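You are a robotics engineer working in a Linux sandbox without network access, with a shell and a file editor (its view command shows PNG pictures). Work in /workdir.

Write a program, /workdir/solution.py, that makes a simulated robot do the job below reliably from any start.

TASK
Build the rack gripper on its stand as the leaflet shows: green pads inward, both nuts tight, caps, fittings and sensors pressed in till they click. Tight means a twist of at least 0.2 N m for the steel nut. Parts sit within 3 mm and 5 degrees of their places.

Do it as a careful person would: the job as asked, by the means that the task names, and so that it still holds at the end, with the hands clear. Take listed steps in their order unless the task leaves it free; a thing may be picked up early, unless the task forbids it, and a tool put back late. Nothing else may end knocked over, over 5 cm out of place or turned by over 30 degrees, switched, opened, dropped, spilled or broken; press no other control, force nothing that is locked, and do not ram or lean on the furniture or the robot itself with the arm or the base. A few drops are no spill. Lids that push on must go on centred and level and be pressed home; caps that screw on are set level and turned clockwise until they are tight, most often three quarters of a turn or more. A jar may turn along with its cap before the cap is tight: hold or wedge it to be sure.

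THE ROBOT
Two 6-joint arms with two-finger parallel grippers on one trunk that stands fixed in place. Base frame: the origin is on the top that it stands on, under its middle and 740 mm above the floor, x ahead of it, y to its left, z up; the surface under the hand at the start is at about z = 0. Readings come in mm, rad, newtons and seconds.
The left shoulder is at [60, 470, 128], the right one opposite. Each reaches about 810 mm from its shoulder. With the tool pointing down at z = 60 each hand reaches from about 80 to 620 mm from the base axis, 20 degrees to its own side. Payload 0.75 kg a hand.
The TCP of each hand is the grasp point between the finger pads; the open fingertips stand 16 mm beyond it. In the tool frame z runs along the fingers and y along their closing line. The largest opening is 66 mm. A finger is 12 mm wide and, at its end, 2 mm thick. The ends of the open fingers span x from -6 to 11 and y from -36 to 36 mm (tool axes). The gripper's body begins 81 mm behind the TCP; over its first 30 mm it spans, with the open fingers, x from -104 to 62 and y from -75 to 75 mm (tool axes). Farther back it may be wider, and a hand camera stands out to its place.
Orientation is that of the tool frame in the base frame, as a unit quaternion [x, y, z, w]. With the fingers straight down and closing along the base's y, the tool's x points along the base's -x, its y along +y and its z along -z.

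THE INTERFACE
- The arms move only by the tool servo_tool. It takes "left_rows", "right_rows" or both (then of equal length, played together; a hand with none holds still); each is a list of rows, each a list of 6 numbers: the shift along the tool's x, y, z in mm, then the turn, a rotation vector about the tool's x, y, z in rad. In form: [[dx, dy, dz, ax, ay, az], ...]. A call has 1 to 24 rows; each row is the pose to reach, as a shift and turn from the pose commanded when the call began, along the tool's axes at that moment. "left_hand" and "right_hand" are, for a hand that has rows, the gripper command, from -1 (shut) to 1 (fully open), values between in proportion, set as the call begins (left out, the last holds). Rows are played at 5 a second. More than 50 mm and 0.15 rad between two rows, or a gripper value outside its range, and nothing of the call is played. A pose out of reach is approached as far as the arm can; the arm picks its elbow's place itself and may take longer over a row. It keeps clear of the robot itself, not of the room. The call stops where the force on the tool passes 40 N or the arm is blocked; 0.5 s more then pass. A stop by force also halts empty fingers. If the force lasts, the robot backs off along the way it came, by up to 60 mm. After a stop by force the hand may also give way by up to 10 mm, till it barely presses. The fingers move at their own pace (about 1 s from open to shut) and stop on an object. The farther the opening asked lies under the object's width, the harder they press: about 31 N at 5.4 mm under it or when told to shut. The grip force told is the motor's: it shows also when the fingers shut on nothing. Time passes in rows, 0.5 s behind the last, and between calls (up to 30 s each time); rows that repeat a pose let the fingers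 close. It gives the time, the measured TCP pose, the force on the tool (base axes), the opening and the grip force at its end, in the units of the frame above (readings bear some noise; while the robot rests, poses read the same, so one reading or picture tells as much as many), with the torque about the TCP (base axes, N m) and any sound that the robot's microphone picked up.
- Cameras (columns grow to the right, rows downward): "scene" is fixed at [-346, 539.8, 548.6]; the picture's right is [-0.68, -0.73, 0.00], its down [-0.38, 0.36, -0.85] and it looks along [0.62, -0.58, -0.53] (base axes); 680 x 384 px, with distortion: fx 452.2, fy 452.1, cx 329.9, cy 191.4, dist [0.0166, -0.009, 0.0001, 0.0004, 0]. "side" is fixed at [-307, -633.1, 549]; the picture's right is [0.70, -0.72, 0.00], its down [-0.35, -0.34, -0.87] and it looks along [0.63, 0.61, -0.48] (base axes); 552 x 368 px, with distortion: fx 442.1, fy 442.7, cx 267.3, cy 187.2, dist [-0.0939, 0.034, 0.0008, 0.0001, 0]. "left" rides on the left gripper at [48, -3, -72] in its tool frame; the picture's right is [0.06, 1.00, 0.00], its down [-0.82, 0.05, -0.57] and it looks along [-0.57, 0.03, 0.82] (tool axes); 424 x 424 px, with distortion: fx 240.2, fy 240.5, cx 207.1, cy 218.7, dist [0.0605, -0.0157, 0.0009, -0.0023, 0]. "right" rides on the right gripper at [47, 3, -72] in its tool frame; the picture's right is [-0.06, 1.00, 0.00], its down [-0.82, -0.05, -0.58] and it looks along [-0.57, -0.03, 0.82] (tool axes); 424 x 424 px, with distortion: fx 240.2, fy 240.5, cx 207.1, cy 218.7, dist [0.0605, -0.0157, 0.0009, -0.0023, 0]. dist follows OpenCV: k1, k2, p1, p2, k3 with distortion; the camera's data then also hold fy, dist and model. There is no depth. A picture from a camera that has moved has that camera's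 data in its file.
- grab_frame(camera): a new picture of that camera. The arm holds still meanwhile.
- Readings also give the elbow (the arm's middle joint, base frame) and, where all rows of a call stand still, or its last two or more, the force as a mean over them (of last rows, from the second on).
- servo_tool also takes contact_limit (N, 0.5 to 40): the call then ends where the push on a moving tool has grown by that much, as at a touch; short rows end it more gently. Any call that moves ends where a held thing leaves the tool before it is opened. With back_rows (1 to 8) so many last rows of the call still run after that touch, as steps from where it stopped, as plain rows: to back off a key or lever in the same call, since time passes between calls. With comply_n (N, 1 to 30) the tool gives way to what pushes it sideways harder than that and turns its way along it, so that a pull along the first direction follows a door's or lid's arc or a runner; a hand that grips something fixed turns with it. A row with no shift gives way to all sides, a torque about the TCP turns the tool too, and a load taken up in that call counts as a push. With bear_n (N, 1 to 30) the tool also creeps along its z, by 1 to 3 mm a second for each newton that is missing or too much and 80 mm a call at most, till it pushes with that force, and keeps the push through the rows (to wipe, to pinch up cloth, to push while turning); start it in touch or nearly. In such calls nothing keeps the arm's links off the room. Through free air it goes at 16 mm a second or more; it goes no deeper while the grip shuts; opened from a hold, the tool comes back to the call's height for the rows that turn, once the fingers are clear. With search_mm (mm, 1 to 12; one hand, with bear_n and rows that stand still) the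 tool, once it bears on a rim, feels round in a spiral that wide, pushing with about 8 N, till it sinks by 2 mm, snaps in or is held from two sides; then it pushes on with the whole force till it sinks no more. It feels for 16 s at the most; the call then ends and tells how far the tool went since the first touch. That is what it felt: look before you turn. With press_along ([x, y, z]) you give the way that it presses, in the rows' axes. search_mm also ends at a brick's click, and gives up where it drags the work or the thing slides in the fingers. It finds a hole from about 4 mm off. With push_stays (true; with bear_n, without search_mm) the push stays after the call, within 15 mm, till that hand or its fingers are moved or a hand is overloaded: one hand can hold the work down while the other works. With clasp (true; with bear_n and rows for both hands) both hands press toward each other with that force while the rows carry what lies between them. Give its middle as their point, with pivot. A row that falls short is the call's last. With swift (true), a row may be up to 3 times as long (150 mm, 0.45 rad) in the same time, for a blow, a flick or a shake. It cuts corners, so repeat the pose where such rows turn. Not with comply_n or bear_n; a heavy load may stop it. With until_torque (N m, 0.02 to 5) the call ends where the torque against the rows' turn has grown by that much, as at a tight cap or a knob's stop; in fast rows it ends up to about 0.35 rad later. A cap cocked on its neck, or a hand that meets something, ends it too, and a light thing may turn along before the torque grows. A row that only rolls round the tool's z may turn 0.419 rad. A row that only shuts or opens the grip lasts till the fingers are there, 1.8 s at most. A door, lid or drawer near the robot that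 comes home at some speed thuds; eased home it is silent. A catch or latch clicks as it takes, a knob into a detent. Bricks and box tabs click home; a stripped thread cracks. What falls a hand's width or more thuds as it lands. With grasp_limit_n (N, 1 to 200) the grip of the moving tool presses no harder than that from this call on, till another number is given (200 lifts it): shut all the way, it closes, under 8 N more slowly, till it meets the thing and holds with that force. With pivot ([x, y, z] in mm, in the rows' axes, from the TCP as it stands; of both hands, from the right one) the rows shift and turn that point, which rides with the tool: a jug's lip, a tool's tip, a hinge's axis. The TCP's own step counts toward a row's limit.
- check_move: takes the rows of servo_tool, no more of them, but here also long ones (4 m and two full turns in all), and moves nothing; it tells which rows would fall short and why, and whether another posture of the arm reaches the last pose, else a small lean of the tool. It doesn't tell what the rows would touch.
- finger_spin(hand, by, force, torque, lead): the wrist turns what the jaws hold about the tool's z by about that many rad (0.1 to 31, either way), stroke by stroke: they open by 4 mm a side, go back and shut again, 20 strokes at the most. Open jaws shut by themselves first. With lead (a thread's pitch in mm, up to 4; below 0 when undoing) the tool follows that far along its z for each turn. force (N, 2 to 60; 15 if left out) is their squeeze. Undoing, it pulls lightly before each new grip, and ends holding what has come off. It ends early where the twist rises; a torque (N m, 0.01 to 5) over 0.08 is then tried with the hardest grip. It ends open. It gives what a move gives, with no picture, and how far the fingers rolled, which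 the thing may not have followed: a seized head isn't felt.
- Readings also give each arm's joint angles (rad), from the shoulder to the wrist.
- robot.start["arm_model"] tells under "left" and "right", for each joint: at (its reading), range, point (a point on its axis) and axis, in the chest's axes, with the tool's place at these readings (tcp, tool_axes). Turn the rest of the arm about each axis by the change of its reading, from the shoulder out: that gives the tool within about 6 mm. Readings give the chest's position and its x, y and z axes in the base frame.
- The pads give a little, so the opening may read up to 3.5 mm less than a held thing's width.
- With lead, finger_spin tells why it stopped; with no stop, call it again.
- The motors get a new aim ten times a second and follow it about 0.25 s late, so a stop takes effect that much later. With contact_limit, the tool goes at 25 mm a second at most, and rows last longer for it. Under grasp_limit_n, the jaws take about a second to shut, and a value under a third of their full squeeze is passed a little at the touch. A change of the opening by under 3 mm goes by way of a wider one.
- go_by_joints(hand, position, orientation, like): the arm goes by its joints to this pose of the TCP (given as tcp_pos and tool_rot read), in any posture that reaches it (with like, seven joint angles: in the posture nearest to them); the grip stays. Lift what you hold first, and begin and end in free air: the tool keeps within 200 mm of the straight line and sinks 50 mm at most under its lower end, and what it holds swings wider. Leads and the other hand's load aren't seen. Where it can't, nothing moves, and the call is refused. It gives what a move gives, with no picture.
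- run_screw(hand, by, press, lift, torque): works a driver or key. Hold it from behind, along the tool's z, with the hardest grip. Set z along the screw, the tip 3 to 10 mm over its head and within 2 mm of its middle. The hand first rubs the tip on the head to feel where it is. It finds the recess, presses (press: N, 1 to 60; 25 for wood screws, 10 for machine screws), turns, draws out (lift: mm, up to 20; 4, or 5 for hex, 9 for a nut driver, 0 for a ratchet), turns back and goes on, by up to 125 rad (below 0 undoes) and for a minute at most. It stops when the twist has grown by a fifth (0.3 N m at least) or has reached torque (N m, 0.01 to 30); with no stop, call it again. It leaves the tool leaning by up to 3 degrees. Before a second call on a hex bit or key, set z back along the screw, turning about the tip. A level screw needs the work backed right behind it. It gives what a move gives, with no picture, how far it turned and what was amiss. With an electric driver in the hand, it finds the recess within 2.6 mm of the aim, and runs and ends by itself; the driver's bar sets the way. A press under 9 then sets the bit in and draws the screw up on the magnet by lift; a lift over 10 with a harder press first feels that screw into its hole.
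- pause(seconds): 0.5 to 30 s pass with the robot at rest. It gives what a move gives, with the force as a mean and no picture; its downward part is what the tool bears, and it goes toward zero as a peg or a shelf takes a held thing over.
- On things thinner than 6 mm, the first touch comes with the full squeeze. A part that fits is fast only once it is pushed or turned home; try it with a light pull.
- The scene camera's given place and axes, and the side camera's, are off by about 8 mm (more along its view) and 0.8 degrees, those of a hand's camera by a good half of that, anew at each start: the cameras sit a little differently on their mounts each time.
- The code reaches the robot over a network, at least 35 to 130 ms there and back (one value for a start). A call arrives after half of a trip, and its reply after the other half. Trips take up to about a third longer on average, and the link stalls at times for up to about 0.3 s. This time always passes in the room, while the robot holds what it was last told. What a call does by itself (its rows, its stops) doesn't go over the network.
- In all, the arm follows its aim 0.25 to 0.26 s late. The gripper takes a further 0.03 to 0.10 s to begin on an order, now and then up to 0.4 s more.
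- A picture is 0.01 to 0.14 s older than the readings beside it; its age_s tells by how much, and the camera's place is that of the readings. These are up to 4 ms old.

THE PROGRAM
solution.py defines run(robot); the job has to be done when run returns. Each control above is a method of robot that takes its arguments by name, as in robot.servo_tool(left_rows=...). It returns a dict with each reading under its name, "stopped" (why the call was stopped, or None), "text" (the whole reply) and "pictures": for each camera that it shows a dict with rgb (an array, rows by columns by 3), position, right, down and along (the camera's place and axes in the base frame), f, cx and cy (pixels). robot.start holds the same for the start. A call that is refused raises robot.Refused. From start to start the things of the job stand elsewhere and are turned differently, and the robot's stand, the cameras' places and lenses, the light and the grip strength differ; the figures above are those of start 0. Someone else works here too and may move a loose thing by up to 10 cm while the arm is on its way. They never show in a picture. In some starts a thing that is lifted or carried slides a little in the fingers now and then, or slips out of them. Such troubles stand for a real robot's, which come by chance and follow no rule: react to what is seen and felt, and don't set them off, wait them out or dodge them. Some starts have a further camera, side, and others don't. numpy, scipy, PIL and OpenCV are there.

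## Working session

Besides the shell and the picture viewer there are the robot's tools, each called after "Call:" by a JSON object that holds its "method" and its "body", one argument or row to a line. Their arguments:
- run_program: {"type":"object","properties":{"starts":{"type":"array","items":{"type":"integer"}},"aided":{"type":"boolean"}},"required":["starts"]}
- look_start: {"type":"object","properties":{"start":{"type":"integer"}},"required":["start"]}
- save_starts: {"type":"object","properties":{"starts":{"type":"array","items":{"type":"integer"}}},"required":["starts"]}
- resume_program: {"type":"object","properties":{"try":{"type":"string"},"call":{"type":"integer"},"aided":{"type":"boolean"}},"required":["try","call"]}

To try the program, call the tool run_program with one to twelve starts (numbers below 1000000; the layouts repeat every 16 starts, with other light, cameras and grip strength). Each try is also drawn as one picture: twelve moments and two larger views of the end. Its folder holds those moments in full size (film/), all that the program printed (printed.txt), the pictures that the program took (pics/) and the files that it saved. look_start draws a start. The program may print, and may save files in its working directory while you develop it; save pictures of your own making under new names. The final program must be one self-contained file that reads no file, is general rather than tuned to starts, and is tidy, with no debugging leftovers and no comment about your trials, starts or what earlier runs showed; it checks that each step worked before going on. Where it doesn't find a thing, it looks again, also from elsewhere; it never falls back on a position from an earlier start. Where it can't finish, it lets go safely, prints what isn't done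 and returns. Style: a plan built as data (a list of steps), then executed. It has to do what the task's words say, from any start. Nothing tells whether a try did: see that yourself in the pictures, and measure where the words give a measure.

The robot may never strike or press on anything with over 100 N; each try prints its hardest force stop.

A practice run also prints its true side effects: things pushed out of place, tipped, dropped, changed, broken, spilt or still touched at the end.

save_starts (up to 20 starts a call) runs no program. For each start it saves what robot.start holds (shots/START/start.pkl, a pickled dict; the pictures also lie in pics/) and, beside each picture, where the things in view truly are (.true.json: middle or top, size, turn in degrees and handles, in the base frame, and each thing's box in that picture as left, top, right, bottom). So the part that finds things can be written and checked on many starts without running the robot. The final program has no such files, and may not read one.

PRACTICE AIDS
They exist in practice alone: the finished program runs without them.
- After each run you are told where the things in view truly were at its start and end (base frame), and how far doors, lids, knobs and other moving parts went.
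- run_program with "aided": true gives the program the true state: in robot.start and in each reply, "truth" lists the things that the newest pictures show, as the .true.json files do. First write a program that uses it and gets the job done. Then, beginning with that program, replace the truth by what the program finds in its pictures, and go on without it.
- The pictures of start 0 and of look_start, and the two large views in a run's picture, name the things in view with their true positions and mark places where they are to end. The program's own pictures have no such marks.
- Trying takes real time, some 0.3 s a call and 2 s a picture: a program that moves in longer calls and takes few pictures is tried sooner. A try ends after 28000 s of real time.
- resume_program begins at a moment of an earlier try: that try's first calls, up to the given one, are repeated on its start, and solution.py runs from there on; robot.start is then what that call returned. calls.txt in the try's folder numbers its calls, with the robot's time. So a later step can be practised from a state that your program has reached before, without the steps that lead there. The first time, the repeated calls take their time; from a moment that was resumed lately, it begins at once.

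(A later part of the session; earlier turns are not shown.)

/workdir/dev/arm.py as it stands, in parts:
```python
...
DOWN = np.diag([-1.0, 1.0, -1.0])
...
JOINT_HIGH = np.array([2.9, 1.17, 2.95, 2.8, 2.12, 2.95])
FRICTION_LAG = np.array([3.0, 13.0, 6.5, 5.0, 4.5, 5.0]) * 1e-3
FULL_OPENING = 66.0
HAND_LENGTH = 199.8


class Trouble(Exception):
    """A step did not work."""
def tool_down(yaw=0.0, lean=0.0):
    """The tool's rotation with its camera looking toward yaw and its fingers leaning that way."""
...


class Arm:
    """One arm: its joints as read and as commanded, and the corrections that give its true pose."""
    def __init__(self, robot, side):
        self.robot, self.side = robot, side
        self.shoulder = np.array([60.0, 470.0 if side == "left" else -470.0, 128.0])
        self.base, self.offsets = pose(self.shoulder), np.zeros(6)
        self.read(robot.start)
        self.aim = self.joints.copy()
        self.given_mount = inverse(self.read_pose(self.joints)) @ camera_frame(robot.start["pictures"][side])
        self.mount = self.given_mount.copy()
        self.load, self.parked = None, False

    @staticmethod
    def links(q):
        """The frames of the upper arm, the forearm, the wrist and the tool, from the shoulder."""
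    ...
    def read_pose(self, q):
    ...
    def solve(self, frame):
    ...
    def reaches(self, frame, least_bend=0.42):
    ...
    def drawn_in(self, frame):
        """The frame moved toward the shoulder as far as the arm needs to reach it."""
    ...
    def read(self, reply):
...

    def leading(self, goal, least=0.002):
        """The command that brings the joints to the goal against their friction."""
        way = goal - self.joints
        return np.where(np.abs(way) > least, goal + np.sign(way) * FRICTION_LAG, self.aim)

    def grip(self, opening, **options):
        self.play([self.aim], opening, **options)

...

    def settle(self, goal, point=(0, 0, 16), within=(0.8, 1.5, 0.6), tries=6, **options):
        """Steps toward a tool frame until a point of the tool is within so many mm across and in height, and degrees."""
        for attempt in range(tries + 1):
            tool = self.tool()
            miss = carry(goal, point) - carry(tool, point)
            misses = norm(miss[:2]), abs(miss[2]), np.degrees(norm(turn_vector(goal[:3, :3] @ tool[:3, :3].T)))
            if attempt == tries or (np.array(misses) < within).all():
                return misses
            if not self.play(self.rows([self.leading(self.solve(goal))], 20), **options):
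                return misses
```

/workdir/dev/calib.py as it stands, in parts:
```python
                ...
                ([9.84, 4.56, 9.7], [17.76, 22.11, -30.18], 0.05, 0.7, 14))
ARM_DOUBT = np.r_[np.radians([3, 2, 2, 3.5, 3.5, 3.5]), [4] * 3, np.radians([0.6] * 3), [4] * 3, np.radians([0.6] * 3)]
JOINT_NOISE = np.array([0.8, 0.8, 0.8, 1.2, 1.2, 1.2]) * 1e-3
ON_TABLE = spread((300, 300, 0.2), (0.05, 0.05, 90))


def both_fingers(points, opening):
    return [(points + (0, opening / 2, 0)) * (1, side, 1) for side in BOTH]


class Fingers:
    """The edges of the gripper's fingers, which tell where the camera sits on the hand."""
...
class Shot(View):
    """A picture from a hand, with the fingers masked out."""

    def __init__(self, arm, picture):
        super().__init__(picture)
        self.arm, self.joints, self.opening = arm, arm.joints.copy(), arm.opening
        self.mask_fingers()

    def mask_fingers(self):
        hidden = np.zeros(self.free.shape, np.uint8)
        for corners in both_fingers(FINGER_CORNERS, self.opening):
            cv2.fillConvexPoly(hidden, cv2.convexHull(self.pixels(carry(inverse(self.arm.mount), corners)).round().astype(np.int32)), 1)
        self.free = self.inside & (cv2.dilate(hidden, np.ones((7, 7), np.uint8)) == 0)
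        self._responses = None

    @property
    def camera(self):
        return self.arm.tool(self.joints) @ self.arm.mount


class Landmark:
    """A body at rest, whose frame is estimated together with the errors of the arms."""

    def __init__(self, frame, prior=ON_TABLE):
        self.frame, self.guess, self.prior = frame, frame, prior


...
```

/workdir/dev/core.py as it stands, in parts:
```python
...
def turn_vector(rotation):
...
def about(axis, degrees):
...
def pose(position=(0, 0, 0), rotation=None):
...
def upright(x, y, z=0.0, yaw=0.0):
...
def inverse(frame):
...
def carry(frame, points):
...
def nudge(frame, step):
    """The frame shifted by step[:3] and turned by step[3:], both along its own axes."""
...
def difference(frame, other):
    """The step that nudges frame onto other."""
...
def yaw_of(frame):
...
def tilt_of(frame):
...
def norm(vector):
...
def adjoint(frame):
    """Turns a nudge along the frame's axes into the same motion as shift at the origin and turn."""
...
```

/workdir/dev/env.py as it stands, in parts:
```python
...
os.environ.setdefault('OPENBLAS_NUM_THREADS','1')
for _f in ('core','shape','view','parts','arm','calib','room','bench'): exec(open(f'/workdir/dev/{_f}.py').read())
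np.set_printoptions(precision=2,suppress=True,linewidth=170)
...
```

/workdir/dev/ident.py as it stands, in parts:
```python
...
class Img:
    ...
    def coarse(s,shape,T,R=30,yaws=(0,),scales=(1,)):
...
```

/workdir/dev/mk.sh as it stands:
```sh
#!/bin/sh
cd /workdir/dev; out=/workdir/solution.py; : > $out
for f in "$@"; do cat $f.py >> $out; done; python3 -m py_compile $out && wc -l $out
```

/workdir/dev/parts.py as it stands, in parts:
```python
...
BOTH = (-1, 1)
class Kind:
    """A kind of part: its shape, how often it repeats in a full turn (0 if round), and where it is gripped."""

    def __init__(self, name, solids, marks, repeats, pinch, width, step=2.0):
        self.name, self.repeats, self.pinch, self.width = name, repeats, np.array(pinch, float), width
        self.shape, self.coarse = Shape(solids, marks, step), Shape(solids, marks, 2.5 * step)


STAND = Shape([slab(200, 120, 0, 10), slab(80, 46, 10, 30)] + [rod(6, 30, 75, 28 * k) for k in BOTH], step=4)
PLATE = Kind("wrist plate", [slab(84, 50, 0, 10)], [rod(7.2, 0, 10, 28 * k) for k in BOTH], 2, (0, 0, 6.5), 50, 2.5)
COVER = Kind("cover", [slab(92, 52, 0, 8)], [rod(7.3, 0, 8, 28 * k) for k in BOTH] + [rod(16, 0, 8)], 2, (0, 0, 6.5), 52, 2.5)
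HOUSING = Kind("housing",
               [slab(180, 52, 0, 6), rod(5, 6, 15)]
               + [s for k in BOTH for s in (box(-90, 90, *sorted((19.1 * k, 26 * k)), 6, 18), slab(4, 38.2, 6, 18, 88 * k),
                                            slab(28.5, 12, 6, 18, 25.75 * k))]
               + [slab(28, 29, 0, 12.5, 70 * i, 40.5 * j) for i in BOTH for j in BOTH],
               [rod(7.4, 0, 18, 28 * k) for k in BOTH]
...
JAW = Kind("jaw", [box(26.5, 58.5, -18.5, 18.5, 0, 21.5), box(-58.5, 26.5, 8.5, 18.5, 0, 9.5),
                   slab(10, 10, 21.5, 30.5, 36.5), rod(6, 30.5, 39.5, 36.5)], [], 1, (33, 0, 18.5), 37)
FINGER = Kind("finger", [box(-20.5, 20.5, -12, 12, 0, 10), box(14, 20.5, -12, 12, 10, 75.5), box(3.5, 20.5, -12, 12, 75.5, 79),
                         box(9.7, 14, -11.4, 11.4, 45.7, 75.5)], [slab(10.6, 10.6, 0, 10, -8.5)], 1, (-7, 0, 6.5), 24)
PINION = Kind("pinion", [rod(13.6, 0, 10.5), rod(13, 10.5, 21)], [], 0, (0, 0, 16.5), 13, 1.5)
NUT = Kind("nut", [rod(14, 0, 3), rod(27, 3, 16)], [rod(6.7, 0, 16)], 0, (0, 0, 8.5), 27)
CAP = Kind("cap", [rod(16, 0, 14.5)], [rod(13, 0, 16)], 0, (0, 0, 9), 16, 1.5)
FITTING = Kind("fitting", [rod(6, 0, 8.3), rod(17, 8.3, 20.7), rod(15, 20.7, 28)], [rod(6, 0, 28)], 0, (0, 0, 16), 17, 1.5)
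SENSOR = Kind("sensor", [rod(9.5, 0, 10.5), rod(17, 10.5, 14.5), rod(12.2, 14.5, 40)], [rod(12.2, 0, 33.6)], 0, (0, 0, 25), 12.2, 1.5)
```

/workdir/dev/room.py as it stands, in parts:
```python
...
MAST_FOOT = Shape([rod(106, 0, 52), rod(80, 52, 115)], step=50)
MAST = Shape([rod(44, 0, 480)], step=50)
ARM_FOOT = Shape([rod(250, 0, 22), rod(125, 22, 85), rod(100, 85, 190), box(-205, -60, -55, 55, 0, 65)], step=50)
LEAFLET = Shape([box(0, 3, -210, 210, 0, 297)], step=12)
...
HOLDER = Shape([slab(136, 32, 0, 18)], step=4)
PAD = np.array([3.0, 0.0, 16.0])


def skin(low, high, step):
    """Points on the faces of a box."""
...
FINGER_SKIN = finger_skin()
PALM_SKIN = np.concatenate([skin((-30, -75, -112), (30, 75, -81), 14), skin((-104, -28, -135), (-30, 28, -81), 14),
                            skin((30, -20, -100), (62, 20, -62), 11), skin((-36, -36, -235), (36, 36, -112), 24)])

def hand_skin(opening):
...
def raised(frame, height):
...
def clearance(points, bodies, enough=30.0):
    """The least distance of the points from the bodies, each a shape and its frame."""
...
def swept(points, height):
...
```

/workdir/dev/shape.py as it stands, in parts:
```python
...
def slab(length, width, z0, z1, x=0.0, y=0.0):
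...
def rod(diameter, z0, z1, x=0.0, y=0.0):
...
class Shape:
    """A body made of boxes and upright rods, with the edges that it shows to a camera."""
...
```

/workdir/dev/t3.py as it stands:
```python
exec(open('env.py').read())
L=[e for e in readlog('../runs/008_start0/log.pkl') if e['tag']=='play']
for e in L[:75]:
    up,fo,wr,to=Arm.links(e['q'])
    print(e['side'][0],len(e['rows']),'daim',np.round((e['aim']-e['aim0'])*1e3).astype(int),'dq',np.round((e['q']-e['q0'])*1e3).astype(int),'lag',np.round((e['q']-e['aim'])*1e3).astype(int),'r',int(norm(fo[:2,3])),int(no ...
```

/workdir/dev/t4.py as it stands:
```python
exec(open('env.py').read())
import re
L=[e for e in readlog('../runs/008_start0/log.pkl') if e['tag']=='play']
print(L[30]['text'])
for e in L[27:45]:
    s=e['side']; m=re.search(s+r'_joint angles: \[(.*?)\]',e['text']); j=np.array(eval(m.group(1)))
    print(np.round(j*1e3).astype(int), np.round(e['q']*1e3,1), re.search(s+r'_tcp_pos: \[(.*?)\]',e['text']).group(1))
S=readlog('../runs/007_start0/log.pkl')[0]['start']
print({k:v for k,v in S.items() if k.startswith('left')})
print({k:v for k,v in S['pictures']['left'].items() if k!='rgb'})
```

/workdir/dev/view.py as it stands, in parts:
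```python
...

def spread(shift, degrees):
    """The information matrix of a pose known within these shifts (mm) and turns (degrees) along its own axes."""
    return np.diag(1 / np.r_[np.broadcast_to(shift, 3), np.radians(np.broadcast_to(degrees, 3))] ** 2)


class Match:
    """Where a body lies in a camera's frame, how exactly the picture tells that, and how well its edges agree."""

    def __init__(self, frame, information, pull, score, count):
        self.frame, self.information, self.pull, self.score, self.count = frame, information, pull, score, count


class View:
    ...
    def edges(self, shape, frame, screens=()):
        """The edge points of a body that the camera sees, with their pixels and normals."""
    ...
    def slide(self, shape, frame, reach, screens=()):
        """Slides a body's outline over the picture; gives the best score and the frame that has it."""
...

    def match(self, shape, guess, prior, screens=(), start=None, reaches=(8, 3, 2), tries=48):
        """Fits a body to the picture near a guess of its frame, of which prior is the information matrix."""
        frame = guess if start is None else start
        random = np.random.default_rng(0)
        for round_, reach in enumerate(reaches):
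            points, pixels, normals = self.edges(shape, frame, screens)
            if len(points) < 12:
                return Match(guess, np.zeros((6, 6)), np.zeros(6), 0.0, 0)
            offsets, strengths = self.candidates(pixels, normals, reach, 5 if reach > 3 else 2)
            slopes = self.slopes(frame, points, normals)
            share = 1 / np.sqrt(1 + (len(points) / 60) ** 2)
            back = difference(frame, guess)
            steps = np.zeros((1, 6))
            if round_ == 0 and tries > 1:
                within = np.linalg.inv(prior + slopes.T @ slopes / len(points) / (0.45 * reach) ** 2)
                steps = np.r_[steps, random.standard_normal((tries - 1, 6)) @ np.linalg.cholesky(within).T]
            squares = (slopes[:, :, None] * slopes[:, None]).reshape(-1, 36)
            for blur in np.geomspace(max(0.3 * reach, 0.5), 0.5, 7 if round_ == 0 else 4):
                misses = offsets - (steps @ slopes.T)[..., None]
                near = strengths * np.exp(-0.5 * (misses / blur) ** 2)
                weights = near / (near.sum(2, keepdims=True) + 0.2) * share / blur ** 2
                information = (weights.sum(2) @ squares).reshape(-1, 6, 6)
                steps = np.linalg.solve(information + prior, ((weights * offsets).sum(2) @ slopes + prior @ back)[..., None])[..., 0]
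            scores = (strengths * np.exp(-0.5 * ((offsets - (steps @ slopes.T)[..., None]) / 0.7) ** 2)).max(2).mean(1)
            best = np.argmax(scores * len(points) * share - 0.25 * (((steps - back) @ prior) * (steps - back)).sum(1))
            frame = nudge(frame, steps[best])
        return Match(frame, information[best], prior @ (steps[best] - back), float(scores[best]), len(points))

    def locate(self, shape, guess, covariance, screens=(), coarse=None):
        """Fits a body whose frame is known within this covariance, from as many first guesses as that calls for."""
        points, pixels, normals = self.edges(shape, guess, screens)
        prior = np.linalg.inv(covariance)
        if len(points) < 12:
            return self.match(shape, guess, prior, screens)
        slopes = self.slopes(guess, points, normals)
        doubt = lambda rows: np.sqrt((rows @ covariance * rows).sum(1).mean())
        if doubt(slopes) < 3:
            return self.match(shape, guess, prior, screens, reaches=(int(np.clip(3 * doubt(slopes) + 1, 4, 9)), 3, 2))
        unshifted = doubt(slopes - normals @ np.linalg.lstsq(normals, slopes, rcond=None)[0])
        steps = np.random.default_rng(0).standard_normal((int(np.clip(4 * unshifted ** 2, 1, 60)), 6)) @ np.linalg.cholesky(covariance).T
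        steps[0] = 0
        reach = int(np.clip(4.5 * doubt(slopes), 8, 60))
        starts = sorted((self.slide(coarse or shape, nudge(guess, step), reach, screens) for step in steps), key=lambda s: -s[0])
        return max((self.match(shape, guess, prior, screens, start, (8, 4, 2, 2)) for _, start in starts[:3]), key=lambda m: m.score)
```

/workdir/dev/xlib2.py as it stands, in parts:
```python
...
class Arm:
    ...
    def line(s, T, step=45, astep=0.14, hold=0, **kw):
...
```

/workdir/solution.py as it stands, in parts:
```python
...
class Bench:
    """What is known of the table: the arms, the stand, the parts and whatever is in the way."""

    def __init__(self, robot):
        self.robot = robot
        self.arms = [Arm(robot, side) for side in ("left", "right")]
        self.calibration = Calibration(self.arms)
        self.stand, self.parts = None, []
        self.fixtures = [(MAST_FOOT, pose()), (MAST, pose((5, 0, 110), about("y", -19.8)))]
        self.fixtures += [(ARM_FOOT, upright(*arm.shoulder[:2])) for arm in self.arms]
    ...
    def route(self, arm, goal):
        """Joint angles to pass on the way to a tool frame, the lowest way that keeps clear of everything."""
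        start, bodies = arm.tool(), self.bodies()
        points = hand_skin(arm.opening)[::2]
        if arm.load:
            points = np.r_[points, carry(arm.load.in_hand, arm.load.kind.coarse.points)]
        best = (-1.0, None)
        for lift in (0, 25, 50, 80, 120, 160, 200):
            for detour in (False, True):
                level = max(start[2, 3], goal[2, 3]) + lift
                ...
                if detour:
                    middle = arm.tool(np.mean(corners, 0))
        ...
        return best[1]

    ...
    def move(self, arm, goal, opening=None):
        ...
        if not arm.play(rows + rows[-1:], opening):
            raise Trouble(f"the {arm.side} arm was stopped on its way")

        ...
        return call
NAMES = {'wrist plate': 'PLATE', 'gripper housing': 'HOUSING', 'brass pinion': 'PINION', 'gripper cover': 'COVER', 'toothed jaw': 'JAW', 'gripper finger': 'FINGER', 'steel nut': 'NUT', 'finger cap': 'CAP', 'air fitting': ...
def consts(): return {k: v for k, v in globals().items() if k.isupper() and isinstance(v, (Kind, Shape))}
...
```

```bash
cd /workdir/dev; mkdir -p old; cp *.py old/; rm -f c1.py c2.py cal0.py f1.py f2.py i?.py k?.py l1.py o?.py t1.py t2.py t3.py t4.py x1.py x2.py xlib*.py ident.py
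python3 - <<'E'
import re
s=open('view.py').read()
s=s.replace('''def spread(shift, degrees):
    """The information matrix of a pose known within these shifts (mm) and turns (degrees) along its own axes."""
    return np.diag(1 / np.r_[np.broadcast_to(shift, 3), np.radians(np.broadcast_to(degrees, 3))] ** 2)
''','''def spread(shift, degrees):
    """The covariance of a pose known within these shifts (mm) and turns (degrees) along its own axes."""
    return np.diag(np.r_[np.broadcast_to(shift, 3), np.radians(np.broadcast_to(degrees, 3))] ** 2)
''')
s=s.replace('''    def __init__(self, frame, information, pull, score, count):
        self.frame, self.information, self.pull, self.score, self.count = frame, information, pull, score, count
''','''    def __init__(self, frame, information, score, count):
        self.frame, self.information, self.score, self.count = frame, information, score, count
''')
s=s.replace('''    def match(self, shape, guess, prior, screens=(), start=None, reaches=(8, 3, 2), tries=48):
        """Fits a body to the picture near a guess of its frame, of which prior is the information matrix."""
        frame = guess if start is None else start
''','''    def match(self, shape, guess, covariance, screens=(), start=None, reaches=(8, 3, 2), tries=48):
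        """Fits a body to the picture near a guess of its frame that has this covariance."""
        frame, prior = guess if start is None else start, np.linalg.inv(covariance)
''')
s=s.replace("Match(guess, np.zeros((6, 6)), np.zeros(6), 0.0, 0)","Match(guess, np.zeros((6, 6)), 0.0, 0)")
s=s.replace("Match(frame, information[best], prior @ (steps[best] - back), float(scores[best]), len(points))","Match(frame, information[best], float(scores[best]), len(points))")
s=s.replace("        prior = np.linalg.inv(covariance)\n        if len(points) < 12:\n            return self.match(shape, guess, prior, screens)","        if len(points) < 12:\n            return self.match(shape, guess, covariance, screens)")
s=s.replace("self.match(shape, guess, prior, screens","self.match(shape, guess, covariance, screens")
open('view.py','w').write(s)

s=open('parts.py').read()
s=s.replace('''    def __init__(self, name, solids, marks, repeats, pinch, width, step=2.0):
        self.name, self.repeats, self.pinch, self.width = name, repeats, np.array(pinch, float), width
        self.shape, self.coarse = Shape(solids, marks, step), Shape(solids, marks, 2.5 * step)
''','''    def __init__(self, name, solids, marks=(), repeats=1, pinch=(0, 0, 0), width=0.0, step=2.0):
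        self.name, self.repeats, self.pinch, self.width = name, repeats, np.array(pinch, float), width
        self.shape, self.coarse = Shape(solids, marks, step), Shape(solids, marks, 2.5 * step)
        self.height = self.shape.high[2]
''')
s=s.replace('STAND = Shape([slab(200, 120, 0, 10), slab(80, 46, 10, 30)] + [rod(6, 30, 75, 28 * k) for k in BOTH], step=4)','STAND = Kind("stand", [slab(200, 120, 0, 10), slab(80, 46, 10, 30)] + [rod(6, 30, 75, 28 * k) for k in BOTH], step=3.5)')
s=s.replace("(0, 0, 16.5), 13","(0, 0, 17.5), 13").replace("(33, 0, 18.5)","(33, 0, 19)")
open('parts.py','w').write(s)

s=open('arm.py').read()
s=s.replace("FRICTION_LAG = np.array([3.0, 13.0, 6.5, 5.0, 4.5, 5.0]) * 1e-3\n","FRICTION_LAG = np.array([2.5, 14.0, 8.0, 3.5, 3.5, 3.5]) * 1e-3\nLEAST_STEP = np.array([0.9, 5.0, 1.5, 2.0, 2.0, 4.0]) * 1e-3\n")
s=s.replace("        self.load, self.parked = None, False\n","        self.load, self.parked = None, False\n")
a=s.index("    def leading("); b=s.index("    def grip(")
s=s[:a]+'''    def lag(self, q, way):
        """How far the joints trail their command when they move that way: their sag and their friction."""
        sag = np.array([0, 5e-5 * (norm(self.links(q)[2][:2, 3]) - 250), 2e-3, 0, 0, 0])
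        return sag - np.sign(way) * FRICTION_LAG

    def leading(self, goal):
        """The command that brings the joints to the goal against their friction."""
        way, lag = goal - self.joints, self.joints - self.aim
        lag = np.where(way > 0, np.minimum(lag, self.lag(goal, way)), np.maximum(lag, self.lag(goal, way)))
        return np.where(np.abs(way) > LEAST_STEP, goal - lag, self.aim)

    def joints_near(self, goal, point):
        """Joint angles that put a point of the tool on its goal; the sticky shoulder is spared a small step."""
        q = self.solve(goal)
        if abs(q[1] - self.joints[1]) > LEAST_STEP[1]:
            return q
        moves = np.diag([1, 1, 1, 40, 40, 40]) @ adjoint(pose(-carry(goal, point))) @ self.twists(q)
        rest = np.linalg.lstsq(np.delete(moves, 1, 1), moves[:, 1] * (q[1] - self.joints[1]), rcond=None)[0]
        return q + np.insert(rest, 1, self.joints[1] - q[1])

'''+s[b:]
a=s.index("    def settle(")
s=s[:a]+'''    def miss(self, goal, point):
        """How far a point of the tool is off its goal, across and in height, and how far the tool is turned off it."""
        tool = self.tool()
        way = carry(goal, point) - carry(tool, point)
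        return np.array([norm(way[:2]), abs(way[2]), np.degrees(norm(turn_vector(goal[:3, :3] @ tool[:3, :3].T)))])

    def step(self, goal, point=PAD, stride=12, **options):
        return self.play(self.rows([self.leading(self.joints_near(goal, point))], stride), **options)

    def settle(self, goal, point=PAD, within=(0.7, 1.5, 0.7), tries=7):
        """Steps toward a tool frame until the miss is within these bounds."""
        for _ in range(tries):
            if (self.miss(goal, point) < within).all() or not self.step(goal, point):
                break
        return self.miss(goal, point)

    def renew_aim(self):
        """Makes the robot's commanded pose agree with the aim again, after a call that chose its own."""
        frame = self.read_pose(self.aim)
        try:
            self.read(self.robot.go_by_joints(hand=self.side, position=frame[:3, 3].tolist(),
                                              orientation=Rotation.from_matrix(frame[:3, :3]).as_quat().tolist()))
        except self.robot.Refused:
            pass
'''
s=s.replace("HAND_LENGTH = 199.8\n","HAND_LENGTH = 199.8\nPAD = np.array([3.0, 0.0, 11.0])\n")
open('arm.py','w').write(s)

s=open('calib.py').read()
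a=s.index("ARM_DOUBT"); b=s.index("def both_fingers")
s=s[:a]+'''ARM_DOUBT = np.r_[np.radians([3, 2, 2, 3.5, 3.5, 3.5]), [4] * 3, np.radians([0.6] * 3), [4] * 3, np.radians([0.6] * 3)]
JOINT_PLAY = np.array([2.5, 4, 4, 5, 5, 5]) * 1e-3
MATCH_NOISE = spread(0.15, 0.05)


'''+s[b:]
a=s.index("class Landmark")
s=s[:a]+'''class Thing:
    """A body whose frame is tracked: in the base frame, or in the tool frame of the arm that carries it."""

    def __init__(self, kind):
        self.kind, self.frame, self.carrier = kind, None, None


class Tracker:
    """A Kalman filter over the errors of the arms (joint offsets, base, camera mount, play) and the frames of the things."""

    def __init__(self, arms):
        self.columns, self.covariance = {}, np.zeros((0, 0))
        self.play, self.last_joints = {arm: np.zeros(6) for arm in arms}, {arm: arm.joints for arm in arms}
        for arm in arms:
            self._start(arm, np.diag(np.r_[ARM_DOUBT, JOINT_PLAY] ** 2))

    def _start(self, owner, covariance):
        if owner not in self.columns:
            self.columns[owner] = len(self.covariance) + np.arange(len(covariance))
            self.covariance = np.pad(self.covariance, (0, len(covariance)))
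        own = self.columns[owner]
        self.covariance[own], self.covariance[:, own] = 0, 0
        self.covariance[np.ix_(own, own)] = covariance

    def put(self, thing, frame, covariance, carrier=None, base=None):
        """Starts to track a thing afresh; its frame may be given from a base, whose errors it then shares."""
        thing.frame, thing.carrier = frame if base is None else base.frame @ frame, carrier
        self._start(thing, covariance)
        if base is not None:
            shared = np.eye(len(self.covariance))
            shared[np.ix_(self.columns[thing], self.columns[base])] = adjoint(inverse(frame))
            self.covariance = shared @ self.covariance @ shared.T

    def loosen(self, thing, covariance):
        self.covariance[np.ix_(self.columns[thing], self.columns[thing])] += covariance

    def moved(self, arm):
        """Forgets as much of the play in an arm's joints as its move since the last picture calls for."""
        kept = 0.93 * np.exp(-norm((arm.joints - self.last_joints[arm]) * (1, 1, 1, 1, 1, 0.3)) / 0.5)
        offsets, play = self.columns[arm][:6], self.columns[arm][18:]
        self.covariance[play] *= kept
        self.covariance[:, play] *= kept
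        self.covariance[play, play] += (1 - kept ** 2) * JOINT_PLAY ** 2
        self.covariance[offsets, offsets] += (1 - kept ** 2) * (0.15 * JOINT_PLAY) ** 2
        arm.offsets = arm.offsets - (1 - kept) * self.play[arm]
        self.play[arm], self.last_joints[arm] = kept * self.play[arm], arm.joints

    def expect(self, shot, thing):
        """The frame in which a picture should show a thing, how that depends on the errors, and its covariance."""
        arm, slopes = shot.arm, np.zeros((6, len(self.covariance)))
        if thing.carrier is arm:
            seen = inverse(arm.mount) @ thing.frame
            slopes[:, self.columns[arm][12:18]] = -adjoint(inverse(seen))
        else:
            seen, twists = inverse(shot.camera) @ thing.frame, arm.twists(shot.joints)
            slopes[:, self.columns[arm]] = -adjoint(inverse(thing.frame)) @ np.c_[twists, adjoint(arm.base), adjoint(shot.camera), twists]
        if thing in self.columns:
            slopes[:, self.columns[thing]] = np.eye(6)
        return seen, slopes, slopes @ self.covariance @ slopes.T + MATCH_NOISE

    def learn(self, shot, thing, match):
        seen, slopes, covariance = self.expect(shot, thing)
        prior = np.linalg.inv(covariance)
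        gain = self.covariance @ slopes.T @ prior
        step = gain @ difference(seen, match.frame)
        self.covariance -= gain @ (covariance - np.linalg.inv(prior + match.information)) @ gain.T
        self.covariance = (self.covariance + self.covariance.T) / 2
        for owner, columns in self.columns.items():
            own = step[columns]
            if owner in self.play:
                owner.offsets, self.play[owner] = owner.offsets + own[:6] + own[18:], self.play[owner] + own[18:]
                owner.base, owner.mount = nudge(owner.base, own[6:12]), nudge(owner.mount, own[12:18])
            else:
                owner.frame = nudge(owner.frame, own)

    def learn_mount(self, shot):
        """Finds the fingers in a picture, which tells where the camera sits; tells whether that worked."""
        fingers, shape = Thing(None), Fingers(shot.opening)
        fingers.frame, fingers.carrier = np.eye(4), shot.arm
        guess, _, covariance = self.expect(shot, fingers)
        shot.unmask()
        starts = [guess] + [pose(6 * side * way) @ guess for way in np.eye(3) for side in BOTH]
        match = max((shot.match(shape, guess, covariance, (), start, (14, 7, 3, 2), 60) for start in starts), key=lambda m: m.score)
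        if match.score > 0.62:
            self.learn(shot, fingers, match)
        shot.mask_fingers()
        return match.score > 0.62
'''
s=s.replace('''    @property
    def camera(self):''','''    def unmask(self):
        self.free, self._responses = self.inside, None

    @property
    def camera(self):''')
open('calib.py','w').write(s)

s=open('room.py').read()
s=s.replace("PAD = np.array([3.0, 0.0, 16.0])\n","")
s=s.replace('''PALM_SKIN = np.concatenate([skin((-30, -75, -112), (30, 75, -81), 14), skin((-104, -28, -135), (-30, 28, -81), 14),
                            skin((30, -20, -100), (62, 20, -62), 11), skin((-36, -36, -235), (36, 36, -112), 24)])''','''PALM_SKIN = np.concatenate([skin((-25, -75, -112), (25, 75, -72), 13), skin((-104, -28, -135), (-25, 28, -84), 14),
                            skin((30, -15, -100), (62, 15, -62), 11), skin((-36, -36, -235), (36, 36, -112), 24)])''')
open('room.py','w').write(s)
E
cat > bench.py <<'E'


# ---------------------------------------------------------------- the bench

class Bench:
    """What is known of the table: the arms, the stand, the parts and whatever is in the way."""

    def __init__(self, robot):
        self.robot = robot
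        self.arms = [Arm(robot, side) for side in ("left", "right")]
        self.tracker = Tracker(self.arms)
        self.finger_views = {arm: 0 for arm in self.arms}
        self.loose, self.built = [], {}
        self.fixtures = [(MAST_FOOT, pose()), (MAST, pose((5, 0, 110), about("y", -19.8)))]
        self.fixtures += [(ARM_FOOT, upright(*arm.shoulder[:2])) for arm in self.arms]

    def resting(self):
        return [thing for thing in self.loose + list(self.built.values()) if thing.carrier is None]

    def bodies(self, without=None):
        return self.fixtures + [(thing.kind.shape, thing.frame) for thing in self.resting() if thing is not without]

    def set_stand(self, frame):
        self.built["stand"] = Thing(STAND)
        self.tracker.put(self.built["stand"], frame, spread((40, 40, 0.2), (0.05, 0.05, 6)))
        self.fixtures += [(LEAFLET, frame @ upright(0, -175, 0, -90) @ pose(rotation=about("y", 30))), (HOLDER, frame @ upright(-205, -55))]

    def shoot(self, arm):
        shot = Shot(arm, arm.picture())
        self.tracker.moved(arm)
        if arm.load is None and self.finger_views[arm] < 4:
            self.finger_views[arm] += self.tracker.learn_mount(shot)
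        return shot

    def screens(self, shot, thing):
        """The bodies that may hide a thing in a picture, with their frames in the camera."""
        back, held = inverse(shot.camera), shot.arm.load
        place = thing.frame if thing.carrier is None else shot.arm.tool(shot.joints) @ thing.frame
        near = [(other.kind.shape, back @ other.frame, -0.3) for other in self.resting()
                if other is not thing and norm(other.frame[:2, 3] - place[:2, 3]) < 170]
        return near + ([(held.kind.shape, inverse(shot.arm.mount) @ held.frame, 1.0)] if held not in (None, thing) else [])

    def find(self, shot, thing):
        seen, _, covariance = self.tracker.expect(shot, thing)
        return shot.locate(thing.kind.shape, seen, covariance, self.screens(shot, thing), thing.kind.coarse)

    def sight(self, shot, thing, least=0.42):
        """Matches a thing where it is expected, and learns from that if it is there."""
        match = self.find(shot, thing)
        if match.score < least or match.count < 25:
            return False
        self.tracker.learn(shot, thing, match)
        return True

    def route(self, arm, goal):
        """Joint angles to pass on the way to a tool frame, the lowest way that keeps clear of everything."""
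        start, bodies = arm.tool(), self.bodies()
        points = hand_skin(arm.opening)[::2]
        if arm.load:
            points = np.r_[points, carry(arm.load.frame, arm.load.kind.coarse.points)]
        best = (-1.0, None)
        for lift in (0, 25, 50, 80, 120, 160, 200):
            for detour in (False, True):
                level = max(start[2, 3], goal[2, 3]) + lift
                corners = [arm.solve(arm.drawn_in(raised(frame, level - frame[2, 3]))) for frame in (start, goal)]
                if detour:
                    middle = arm.tool(np.mean(corners, 0))
                    middle[:2, 3] += 0.4 * ((250, 0.6 * arm.shoulder[1]) - middle[:2, 3])
                    corners.insert(1, arm.solve(arm.drawn_in(raised(middle, level - middle[2, 3]))))
                path = np.concatenate([np.linspace(a, b, int(np.abs(a - b).max() / 0.05) + 2) for a, b in zip(corners, corners[1:])])
                cloud = np.concatenate([carry(arm.tool(q), points) for q in path])
                room = min(clearance(cloud, bodies, 35), cloud[:, 2].min() - 60)
                best = max(best, (room, corners), key=lambda way: way[0]) if best[1] else (room, corners)
                if room > 28:
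                    return corners
        return best[1]

    def travel(self, arm, goal, opening=None):
        for other in self.arms:
            if other is not arm and not other.parked:
                self.park(other)
        self.move(arm, goal, opening)

    def move(self, arm, goal, opening=None):
        """Goes up, across and down to a tool frame."""
        goal = arm.drawn_in(goal)
        (top, *corners), end = self.route(arm, goal), arm.solve(goal)
        corners = arm.line(arm.tool(), arm.tool(top)) + corners + arm.line(arm.tool(corners[-1]), goal)
        last = next((q for q in corners[::-1] + [arm.joints] if np.abs(end - q).max() > 0.01), end)
        rows = arm.rows(corners[:-1] + [end - arm.lag(end, end - last)], 30 if arm.load else 46)
        arm.parked = False
        if not arm.play(rows + rows[-1:], opening):
            raise Trouble(f"the {arm.side} arm was stopped on its way")

    def park(self, arm):
        outward = np.sign(arm.shoulder[1])
        self.move(arm, pose((250, 400 * outward, 270), tool_down(-20 * outward)))
        arm.parked = True
E
python3 - <<'E'
s=open('/workdir/dev/arm.py').read()
s=s.replace('''    def lag(self''','''    def line(self, start, end):
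        """Joint angles along the straight way between two tool frames."""
        way = difference(start, end)
        count = int(norm(way[:3]) / 30) + 1
        return [self.solve(self.drawn_in(nudge(start, way * (k + 1) / count))) for k in range(count)]

    def lag(self''')
open('/workdir/dev/arm.py','w').write(s)
E
cat > grasp.py <<'E'


# ---------------------------------------------------------------- choosing a grasp

HOVER = 45.0


def grasp_frame(kind, yaw, lean):
    """The tool's frame in that of a part; a leaning tool grips higher, so that its tips come no lower."""
    rise = 5 * (np.cos(np.radians(lean)) - 1) + 7 * abs(np.sin(np.radians(lean)))
    pad = PAD * (0, 1, 1) if kind is NUT else PAD
    return pose(kind.pinch + (0, 0, rise), tool_down(yaw, lean)) @ pose(-pad)


def turned(frame, kind):
    """The frames that look the same as this one for a kind of part."""
    return [frame @ upright(0, 0, 0, yaw) for yaw in np.arange(0, 360, 360 / (kind.repeats or 24))]


def opening_for(kind, spare):
    return min(kind.width + spare, FULL_OPENING)


def awkwardness(arm, tool, rise, opening, bodies):
    """A cost of working at a tool frame and so many mm above it; infinite if the hand cannot get there."""
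    if not (arm.reaches(tool) and arm.reaches(raised(tool, rise))):
        return np.inf
    fingers = np.concatenate(both_fingers(FINGER_SKIN, opening))
    tips = clearance(swept(carry(tool, fingers[fingers[:, 2] > 0]), rise), bodies, 8)
    hand = clearance(swept(carry(tool, np.r_[fingers[fingers[:, 2] <= 0], PALM_SKIN]), rise + 20), bodies, 16)
    if tips < 0.8 or hand < 2:
        return np.inf
    q = arm.solve(raised(tool, rise))
    return 2 / tips + 12 / hand + 4 * max(0.8 - q[2], 0) + 4 * max(abs(q[5]) - 2.5, 0) + 4 * max(0.6 - q[4], 0)


class Transfer:
    """A way to carry a part: the arm, its tool in the part's frame, and the frames of the part at both ends."""

    def __init__(self, cost, arm, part, grasp, turn_at_start, end):
        self.cost, self.arm, self.part, self.grasp, self.turn_at_start, self.end = cost, arm, part, grasp, turn_at_start, end


def transfers(bench, part, ends, rise, leans, arms=None):
    """The ways to carry a part to one of these frames, coming down there from so many mm above."""
    kind, bodies, ways = part.kind, bench.bodies(part), []
    for arm in arms or bench.arms:
        for lean in leans:
            for yaw in (0, 180) if kind.repeats == 1 else (0,):
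                grasp = grasp_frame(kind, yaw, lean)
                if clearance(carry(grasp, PALM_SKIN), [(kind.shape, pose())]) < 4:
                    continue
                cost, start = min(((awkwardness(arm, frame @ grasp, 15, opening_for(kind, 16), bodies), frame)
                                   for frame in turned(part.frame, kind)), key=lambda way: way[0])
                if cost < np.inf:
                    more, end = min(((awkwardness(arm, frame @ grasp, rise, opening_for(kind, 8), bodies), frame)
                                     for frame in ends), key=lambda way: way[0])
                    ways.append(Transfer(cost + more + (lean / 12) ** 2, arm, part, grasp, inverse(part.frame) @ start, end))
    return sorted((way for way in ways if way.cost < np.inf), key=lambda way: way.cost)
E
cat > dbg.py <<'E'


import pickle, time
np.set_printoptions(precision=2, suppress=True, linewidth=170)
def note(tag, arm=None, **kw):
    e = dict(tag=tag, **kw)
    if arm is not None: e.update(side=arm.side, q=arm.joints.copy(), aim=arm.aim.copy(), F=arm.force, M=arm.torque, opening=arm.opening, time=arm.reply['time'], text=tail(arm.reply), truth=arm.reply.get('truth'), tool=arm.tool(), n=getattr(arm.robot, 'n', 0))
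    with open('log.pkl', 'ab') as f: pickle.dump(e, f)
def say(*a):
    with open('say.txt', 'a') as f: print(*a, file=f)
class Counted:
    def __init__(s, robot): s.r = robot; s.n = 0; s.start = robot.start; s.Refused = robot.Refused; s.last = robot.start
    def __getattr__(s, name):
        f = getattr(s.r, name)
        def call(**kw):
            s.n += 1; rep = f(**kw)
            if 'time' in rep: s.last = rep
            if 'truth' in rep: s.truth = rep['truth']
            return rep
        return call
NAMES = {'wrist plate': 'PLATE', 'gripper housing': 'HOUSING', 'brass pinion': 'PINION', 'gripper cover': 'COVER', 'toothed jaw': 'JAW', 'gripper finger': 'FINGER', 'steel nut': 'NUT', 'finger cap': 'CAP', 'air fitting': 'FITTING', 'jaw sensor': 'SENSOR'}
def consts(): return {k: v for k, v in globals().items() if k.isupper() and isinstance(v, (Kind, Shape))}
def dump(obj, f):
    table = {id(v): k for k, v in consts().items()}
    class P(pickle.Pickler):
        def persistent_id(s, o):
            if isinstance(o, Counted): return ('robot',)
            if isinstance(o, type) and o.__name__ in globals() and globals()[o.__name__] is o: return ('name', o.__name__)
            if id(o) in table: return ('name', table[id(o)])
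    P(f).dump(obj)
def load(f, robot=None):
    class U(pickle.Unpickler):
        def persistent_load(s, p): return robot if p[0] == 'robot' else globals()[p[1]]
    return U(f).load()
def checkpoint(bench, name):
    with open(f'cp_{bench.robot.n}.pkl', 'wb') as f: dump((bench.robot.n, bench), f)
    say('== checkpoint', name, 'call', bench.robot.n, 'time', bench.robot.last['time'])
def restore(robot, path):
    n, bench = load(open(path, 'rb'), robot); robot.n = n
    return bench
def tail(reply): return ' | '.join(l for l in reply['text'].split('\n') if not l.startswith(('left_', 'right_', 'chest', 'time', 'truth', 'left joints', 'right joints')))[:500]
_play = Arm.play
def play(self, rows, opening=None, **o):
    q0, a0 = self.joints.copy(), self.aim.copy(); ok = _play(self, rows, opening, **o)
    o = {k: v for k, v in o.items() if 'rows' not in k}
    note('play', self, q0=q0, aim0=a0, rows=np.array(rows), options=o, ok=ok)
    say(f' {self.robot.n} {self.side[0]} rows {len(rows)}', '' if opening is None else f'open {opening:.0f}', {k: v for k, v in o.items() if k != 'press_along'} or '', 'pad', np.round(carry(self.tool(), PAD), 1), 'lag', np.round((self.joints - self.aim) * 1e3).astype(int), 'F', self.force, f'w {self.opening}', tail(self.reply))
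    return ok
Arm.play = play
_picture = Arm.picture
def picture(self):
    pic = _picture(self); self.robot.pic = pic; note('pic', self, pic=pic, mount=self.mount, truth2=getattr(self.robot, 'truth', None)); return pic
Arm.picture = picture
_find = Bench.find
def find(self, shot, thing):
    seen = self.tracker.expect(shot, thing)[0]; m = _find(self, shot, thing); d = difference(seen, m.frame)
    scr = self.screens(shot, thing)
    note('match', n=self.robot.n, kind=thing.kind.name, frame=m.frame, seen=seen, score=m.score, count=m.count, held=thing.carrier is not None, pixels=shot.edges(thing.kind.shape, m.frame, scr)[1].astype(np.float32), screens=[([k for k, v in consts().items() if getattr(v, 'shape', v) is s][0], f, g) for s, f, g in scr], free=np.packbits(shot.free))
    say(f'   {self.robot.n} see {thing.kind.name}{" held" if thing.carrier else ""} {m.score:.2f} n{m.count}', np.round(d[:3], 1), np.round(np.degrees(d[3:]), 1))
    return m
Bench.find = find
E
sed -i "s/'room','bench'/'room','bench','grasp'/" env.py; python3 -c "exec(open('env.py').read())"
```

```text
(no output)
```

```bash
cd /workdir/dev; cat > work.py <<'E'


# ---------------------------------------------------------------- picking and placing

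LYING = spread((1.0, 1.0, 0.2), (0.05, 0.05, 1.0))
SEATED = spread((0.5, 0.5, 0.3), (0.3, 0.3, 0.6))


def downward(arm):
    return (-arm.tool()[2, :3]).tolist()


def pick(bench, way):
    arm, part, kind = way.arm, way.part, way.part.kind
    goal = lambda height: raised(part.frame @ way.turn_at_start @ way.grasp, height)
    above = min(kind.height - kind.pinch[2], 16) + 10
    bench.travel(arm, goal(above + HOVER), opening_for(kind, 16))
    bench.tracker.loosen(part, LYING)
    for height in (above, above):
        if not bench.sight(bench.shoot(arm), part):
            raise Trouble(f"the {kind.name} is not where it was")
        arm.settle(goal(height), within=(1.5, 3, 1.2), tries=3)
    arm.step(goal(3), stride=7)
    miss = arm.settle(goal(0), within=(1.0, 1.0, 1.2))
    say('pick miss', miss)
    held = inverse(arm.tool()) @ part.frame @ way.turn_at_start
    arm.play([arm.aim] * 6, 0)
    if not -4 < arm.opening - kind.width < 2:
        raise Trouble(f"the {kind.name} was not gripped")
    slip = difference(pose(-PAD) @ inverse(way.grasp) @ way.grasp @ pose(PAD), pose(-PAD) @ held @ way.grasp @ pose(PAD))
    held = nudge(pose(PAD), slip * (1, 0, 1, 0, 1, 0)) @ pose(-PAD) @ inverse(way.grasp)
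    moves = adjoint(inverse(held) @ pose(PAD))
    bench.tracker.put(part, held, moves @ spread((0.8, 0.3, 1.0), (0.6, 1.5, 0.6)) @ moves.T, carrier=arm)
    arm.load = part
    arm.step(raised(arm.tool(), 30), stride=8)
    if not bench.sight(bench.shoot(arm), part):
        raise Trouble(f"the {kind.name} is not in the hand")


class Placing:
    """Brings the part in a hand onto a seat that is given from a base."""

    def __init__(self, bench, arm, base, seat):
        self.bench, self.arm, self.part, self.base, self.seat = bench, arm, arm.load, base, seat

    def goal(self, height):
        return raised(self.base.frame @ self.seat, height) @ inverse(self.part.frame)

    def point(self):
        return carry(self.part.frame, self.part.kind.pinch * (1, 1, 0))

    def height(self):
        return (carry(self.arm.tool(), self.point()) - carry(self.goal(0), self.point()))[2]

    def look(self):
        shot = self.bench.shoot(self.arm)
        if not self.bench.sight(shot, self.part):
            raise Trouble(f"the {self.part.kind.name} is not in the hand")
        guides = [self.bench.built[name] for name in ("stand", "housing") if name in self.bench.built]
        return sum(self.bench.sight(shot, thing) for thing in guides + [self.base] * (self.base not in guides))

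    def align(self, height):
        self.bench.travel(self.arm, self.goal(height + 25))
        self.look()
        self.arm.step(self.goal(height + 4), self.point())
        for _ in range(4):
            self.arm.settle(self.goal(height), self.point(), (0.5, 2.0, 0.6))
            self.look()
            miss = self.arm.miss(self.goal(height), self.point())
            say('align miss', miss)
            if (miss < (0.7, 2.5, 0.8)).all():
                break

    def lower(self, height, tries=2):
        for _ in range(tries):
            self.arm.step(self.goal(height), self.point(), 4)
            say('lower', height, 'at', round(self.height(), 1), self.arm.miss(self.goal(height), self.point()))
            if self.height() < height + 1.5:
                return True
        return False

    def push(self, force, rows=5, **options):
        self.arm.play([self.arm.aim] * rows, bear_n=force, press_along=downward(self.arm), **options)
        self.arm.aim = self.arm.joints.copy()
        say('push at', round(self.height(), 1), self.arm.miss(self.goal(0), self.point()))

    def insert(self, entry, force):
        if self.lower(entry - 5):
            self.lower(0)
        else:
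            self.push(force, search_mm=4)
        self.push(force)

    def let_go(self, doubt=SEATED):
        arm, part = self.arm, self.part
        arm.play([arm.aim] * 3, opening_for(part.kind, 8))
        arm.load = None
        self.bench.tracker.put(part, self.seat, doubt, base=self.base)
        arm.play(arm.rows(arm.line(arm.tool(), raised(arm.tool(), 50)), 12))
        arm.renew_aim()


def ends_for(base, step):
    return turned(base.frame @ step.seat, step.kind)


def fetch(bench, step):
    """Picks up a part for a step; gives the arm that holds it and the frame that it shall have in the end."""
    base = bench.built[step.base]
    parts = [part for part in bench.loose if part.kind is step.kind]
    ways = [way for part in parts for way in transfers(bench, part, ends_for(base, step), step.entry + 8, (0, 10, -10, 20, -20))]
    if not ways:
        raise Trouble("no way")
    way = min(ways, key=lambda way: way.cost)
    say('way', way.arm.side, way.cost, 'lean', tilt_of(way.grasp @ pose(rotation=DOWN)), 'yaw', yaw_of(way.end @ way.grasp @ pose(rotation=DOWN)))
    seat = inverse(base.frame) @ way.end
    pick(bench, way)
    return Placing(bench, way.arm, base, seat)


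def mount(bench, step):
    placing = fetch(bench, step)
    placing.align(step.entry + 5)
    checkpoint(bench, 'aligned ' + step.name)
    placing.insert(step.entry, step.force)
    placing.let_go()
    bench.loose.remove(placing.part)
    bench.built[step.name] = placing.part
    placing.bench.sight(bench.shoot(placing.arm), placing.part)


# ---------------------------------------------------------------- the plan

class Step:
    """A part that goes on a seat of a base, which it starts to enter so many mm above, pushed home with a force."""

    def __init__(self, name, kind, base, seat, entry, force=6):
        self.name, self.kind, self.base, self.seat, self.entry, self.force = name, kind, base, seat, entry, force


ENDS = (("left", -1), ("right", 1))
PLAN = ([Step("wrist plate", PLATE, "stand", upright(0, 0, 30), 45),
         Step("housing", HOUSING, "stand", upright(0, 0, 40, 180), 35),
         Step("pinion", PINION, "housing", upright(0, 0, 6), 9)]
        + [Step(f"{end} jaw", JAW, "housing", upright(23.5 * k, 0, 6, 90 - 90 * k), 12) for end, k in ENDS]
        + [Step("cover", COVER, "stand", upright(0, 0, 58), 17)]
        + [Step(f"{end} nut", NUT, "stand", upright(-28 * k, 0, 66), 9) for end, k in ENDS]
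        + [Step(f"{end} finger", FINGER, f"{end} jaw", upright(45, 0, 21.5), 19.5) for end, _ in ENDS]
        + [Step(f"{end} cap", CAP, f"{end} jaw", upright(36.5, 0, 31.5), 9.5, 25) for end, _ in ENDS]
        + [Step(f"{end} fitting", FITTING, "housing", upright(70 * k, -42, 4.2), 8.3, 25) for end, k in ENDS]
        + [Step(f"{end} sensor", SENSOR, "housing", upright(70 * k, 42, 2), 10.5, 25) for end, k in ENDS])
E
cat > x4.py <<'E'
LOOKOUTS = {"left": ((280, 80, 280, 0, 0), (390, 170, 260, -125, 0), (280, 230, 280, -80, 10), (260, 60, 170, 10, 0), (330, 140, 160, -100, 0), (400, 60, 170, -175, -10)),
            "right": ((290, -70, 280, 0, 0), (380, -130, 260, 120, 0), (250, -150, 280, 70, 10), (250, -20, 170, 30, 10), (330, -70, 160, 100, 0), (380, -30, 170, 160, -10))}
def find_stand(shot):
    back = inverse(shot.camera)
    starts = sorted((shot.slide(STAND.shape, back @ upright(x, y, 0, yaw), 28) for x in range(220, 441, 55) for y in range(-110, 131, 60) for yaw in (82, 86, 90, 94, 98)), key=lambda s: -s[0])
    return max((shot.match(STAND.shape, s[1], spread(15, 4), reaches=(8, 4, 2, 2)) for s in starts[:4]), key=lambda m: m.score * min(m.count, 200))
def aided_start(robot):
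    b = Bench(robot)
    for t in robot.start['truth']['things'] if isinstance(robot.start['truth'], dict) else robot.start['truth']:
        p = Thing(globals()[NAMES[t['name']]]); b.tracker.put(p, upright(*t['centre'][:2], 0, t['yaw']), spread((3, 3, .2), (.05, .05, 2))); b.loose.append(p)
    say(len(b.loose))
    for a in b.arms:
        for x, y, z, yaw, lean in LOOKOUTS[a.side]:
            b.travel(a, pose((x, y, z), tool_down(yaw, lean))); sh = b.shoot(a)
            if 'stand' not in b.built:
                W = sh.camera @ find_stand(sh).frame; b.set_stand(upright(W[0, 3], W[1, 3], 0, yaw_of(W)))
            b.sight(sh, b.built['stand'])
            for p in b.loose:
                if p.kind.width > 30: b.sight(sh, p, .5)
        say(a.side, np.degrees(a.offsets), b.built['stand'].frame[:3, 3])
    checkpoint(b, 'cal')
    return b
def run(robot):
    robot = Counted(robot)
    b = restore(robot, RESUME) if RESUME else aided_start(robot)
    for step in PLAN[:UPTO]:
        if step.name not in b.built:
            say('#####', step.name); mount(b, step); checkpoint(b, step.name)
E
cat > go.sh <<'E'
#!/bin/sh
# go.sh RESUME UPTO [extra modules]
cd /workdir/dev; r=$1; u=$2; shift; shift
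if [ "$r" = - ]; then echo "RESUME=None; UPTO=$u" > cfg.py; else echo "RESUME='/workdir/runs/$r'; UPTO=$u" > cfg.py; fi
./mk.sh core shape view parts arm calib room bench grasp work dbg cfg x4 "$@"
E
chmod +x go.sh; sed -i "s/'bench','grasp'/'bench','grasp','work'/" env.py; ./go.sh - 3
```

```text
1145 /workdir/solution.py
```

Call:
{"method": "run_program", "body": {
  "starts": [0],
  "aided": true
}}

```text
start 0: the program crashed; ended at 74 s after 42 calls; force stops 0; side effects: rg adaptor is still touched; picture: runs/009_start0/film.png
truly, at the start (base frame, mm): wrist plate middle [326.0, 291.0, 5.0], turned 90.0 degrees; gripper housing middle [148.0, 258.0, 9.0], turned -8.0 degrees; brass pinion middle [415.0, 123.0, 11.0], turned 45.0 degrees; gripper cover middle [449.0, 315.0, 4.0], turned -9.0 degrees; toothed jaw middle [52.0, -212.0, 21.0], turned -155.0 degrees; gripper finger middle [413.0, -223.0, 40.0], turned 84.0 degrees; toothed jaw middle [527.0, -286.0, 21.0], turned 154.0 degrees; gripper finger middle [286.0, -163.0, 40.0], turned 125.0 degrees; steel nut middle [263.0, -384.0, 8.0], turned -147.0 degrees; finger cap middle [443.0, 17.0, 8.0], turned -137.0 degrees; air fitting middle [118.0, 107.0, 14.0], turned 63.0 degrees; jaw sensor middle [136.0, -38.0, 20.0], turned 119.0 degrees; steel nut middle [182.0, -135.0, 8.0], turned -54.0 degrees; finger cap middle [127.0, -114.0, 8.0], turned -100.0 degrees; air fitting middle [310.0, -267.0, 14.0], turned -112.0 degrees; jaw sensor middle [398.0, -329.0, 20.0], turned -81.0 degrees
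truly, at the end (base frame, mm): wrist plate middle [313.0, 39.0, 110.0], turned -90.0 degrees; gripper housing middle [148.0, 258.0, 9.0], turned -8.0 degrees; brass pinion middle [415.0, 123.0, 11.0], turned 45.0 degrees; gripper cover middle [449.0, 315.0, 4.0], turned -9.0 degrees; toothed jaw middle [52.0, -212.0, 21.0], turned -155.0 degrees; gripper finger middle [413.0, -223.0, 40.0], turned 84.0 degrees; toothed jaw middle [527.0, -286.0, 21.0], turned 154.0 degrees; gripper finger middle [286.0, -163.0, 40.0], turned 125.0 degrees; steel nut middle [263.0, -384.0, 8.0], turned -147.0 degrees; finger cap middle [443.0, 17.0, 8.0], turned -137.0 degrees; air fitting middle [118.0, 107.0, 14.0], turned 63.0 degrees; jaw sensor middle [136.0, -38.0, 20.0], turned 119.0 degrees; steel nut middle [182.0, -135.0, 8.0], turned -54.0 degrees; finger cap middle [127.0, -114.0, 8.0], turned -100.0 degrees; air fitting middle [310.0, -267.0, 14.0], turned -112.0 degrees; jaw sensor middle [398.0, -329.0, 20.0], turned -81.0 degrees
Traceback (most recent call last):
  File "solution.py", line 1145, in run
    say('#####', step.name); mount(b, step); checkpoint(b, step.name)
                             ~~~~~^^^^^^^^^
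  File "solution.py", line 1027, in mount
    placing.align(step.entry + 5)
    ~~~~~~~~~~~~~^^^^^^^^^^^^^^^^
  File "solution.py", line 968, in align
    self.look()
    ~~~~~~~~~^^
  File "solution.py", line 962, in look
    raise Trouble(f"the {self.part.kind.name} is not in the hand")
<run_path>.Trouble: the wrist plate is not in the hand
```

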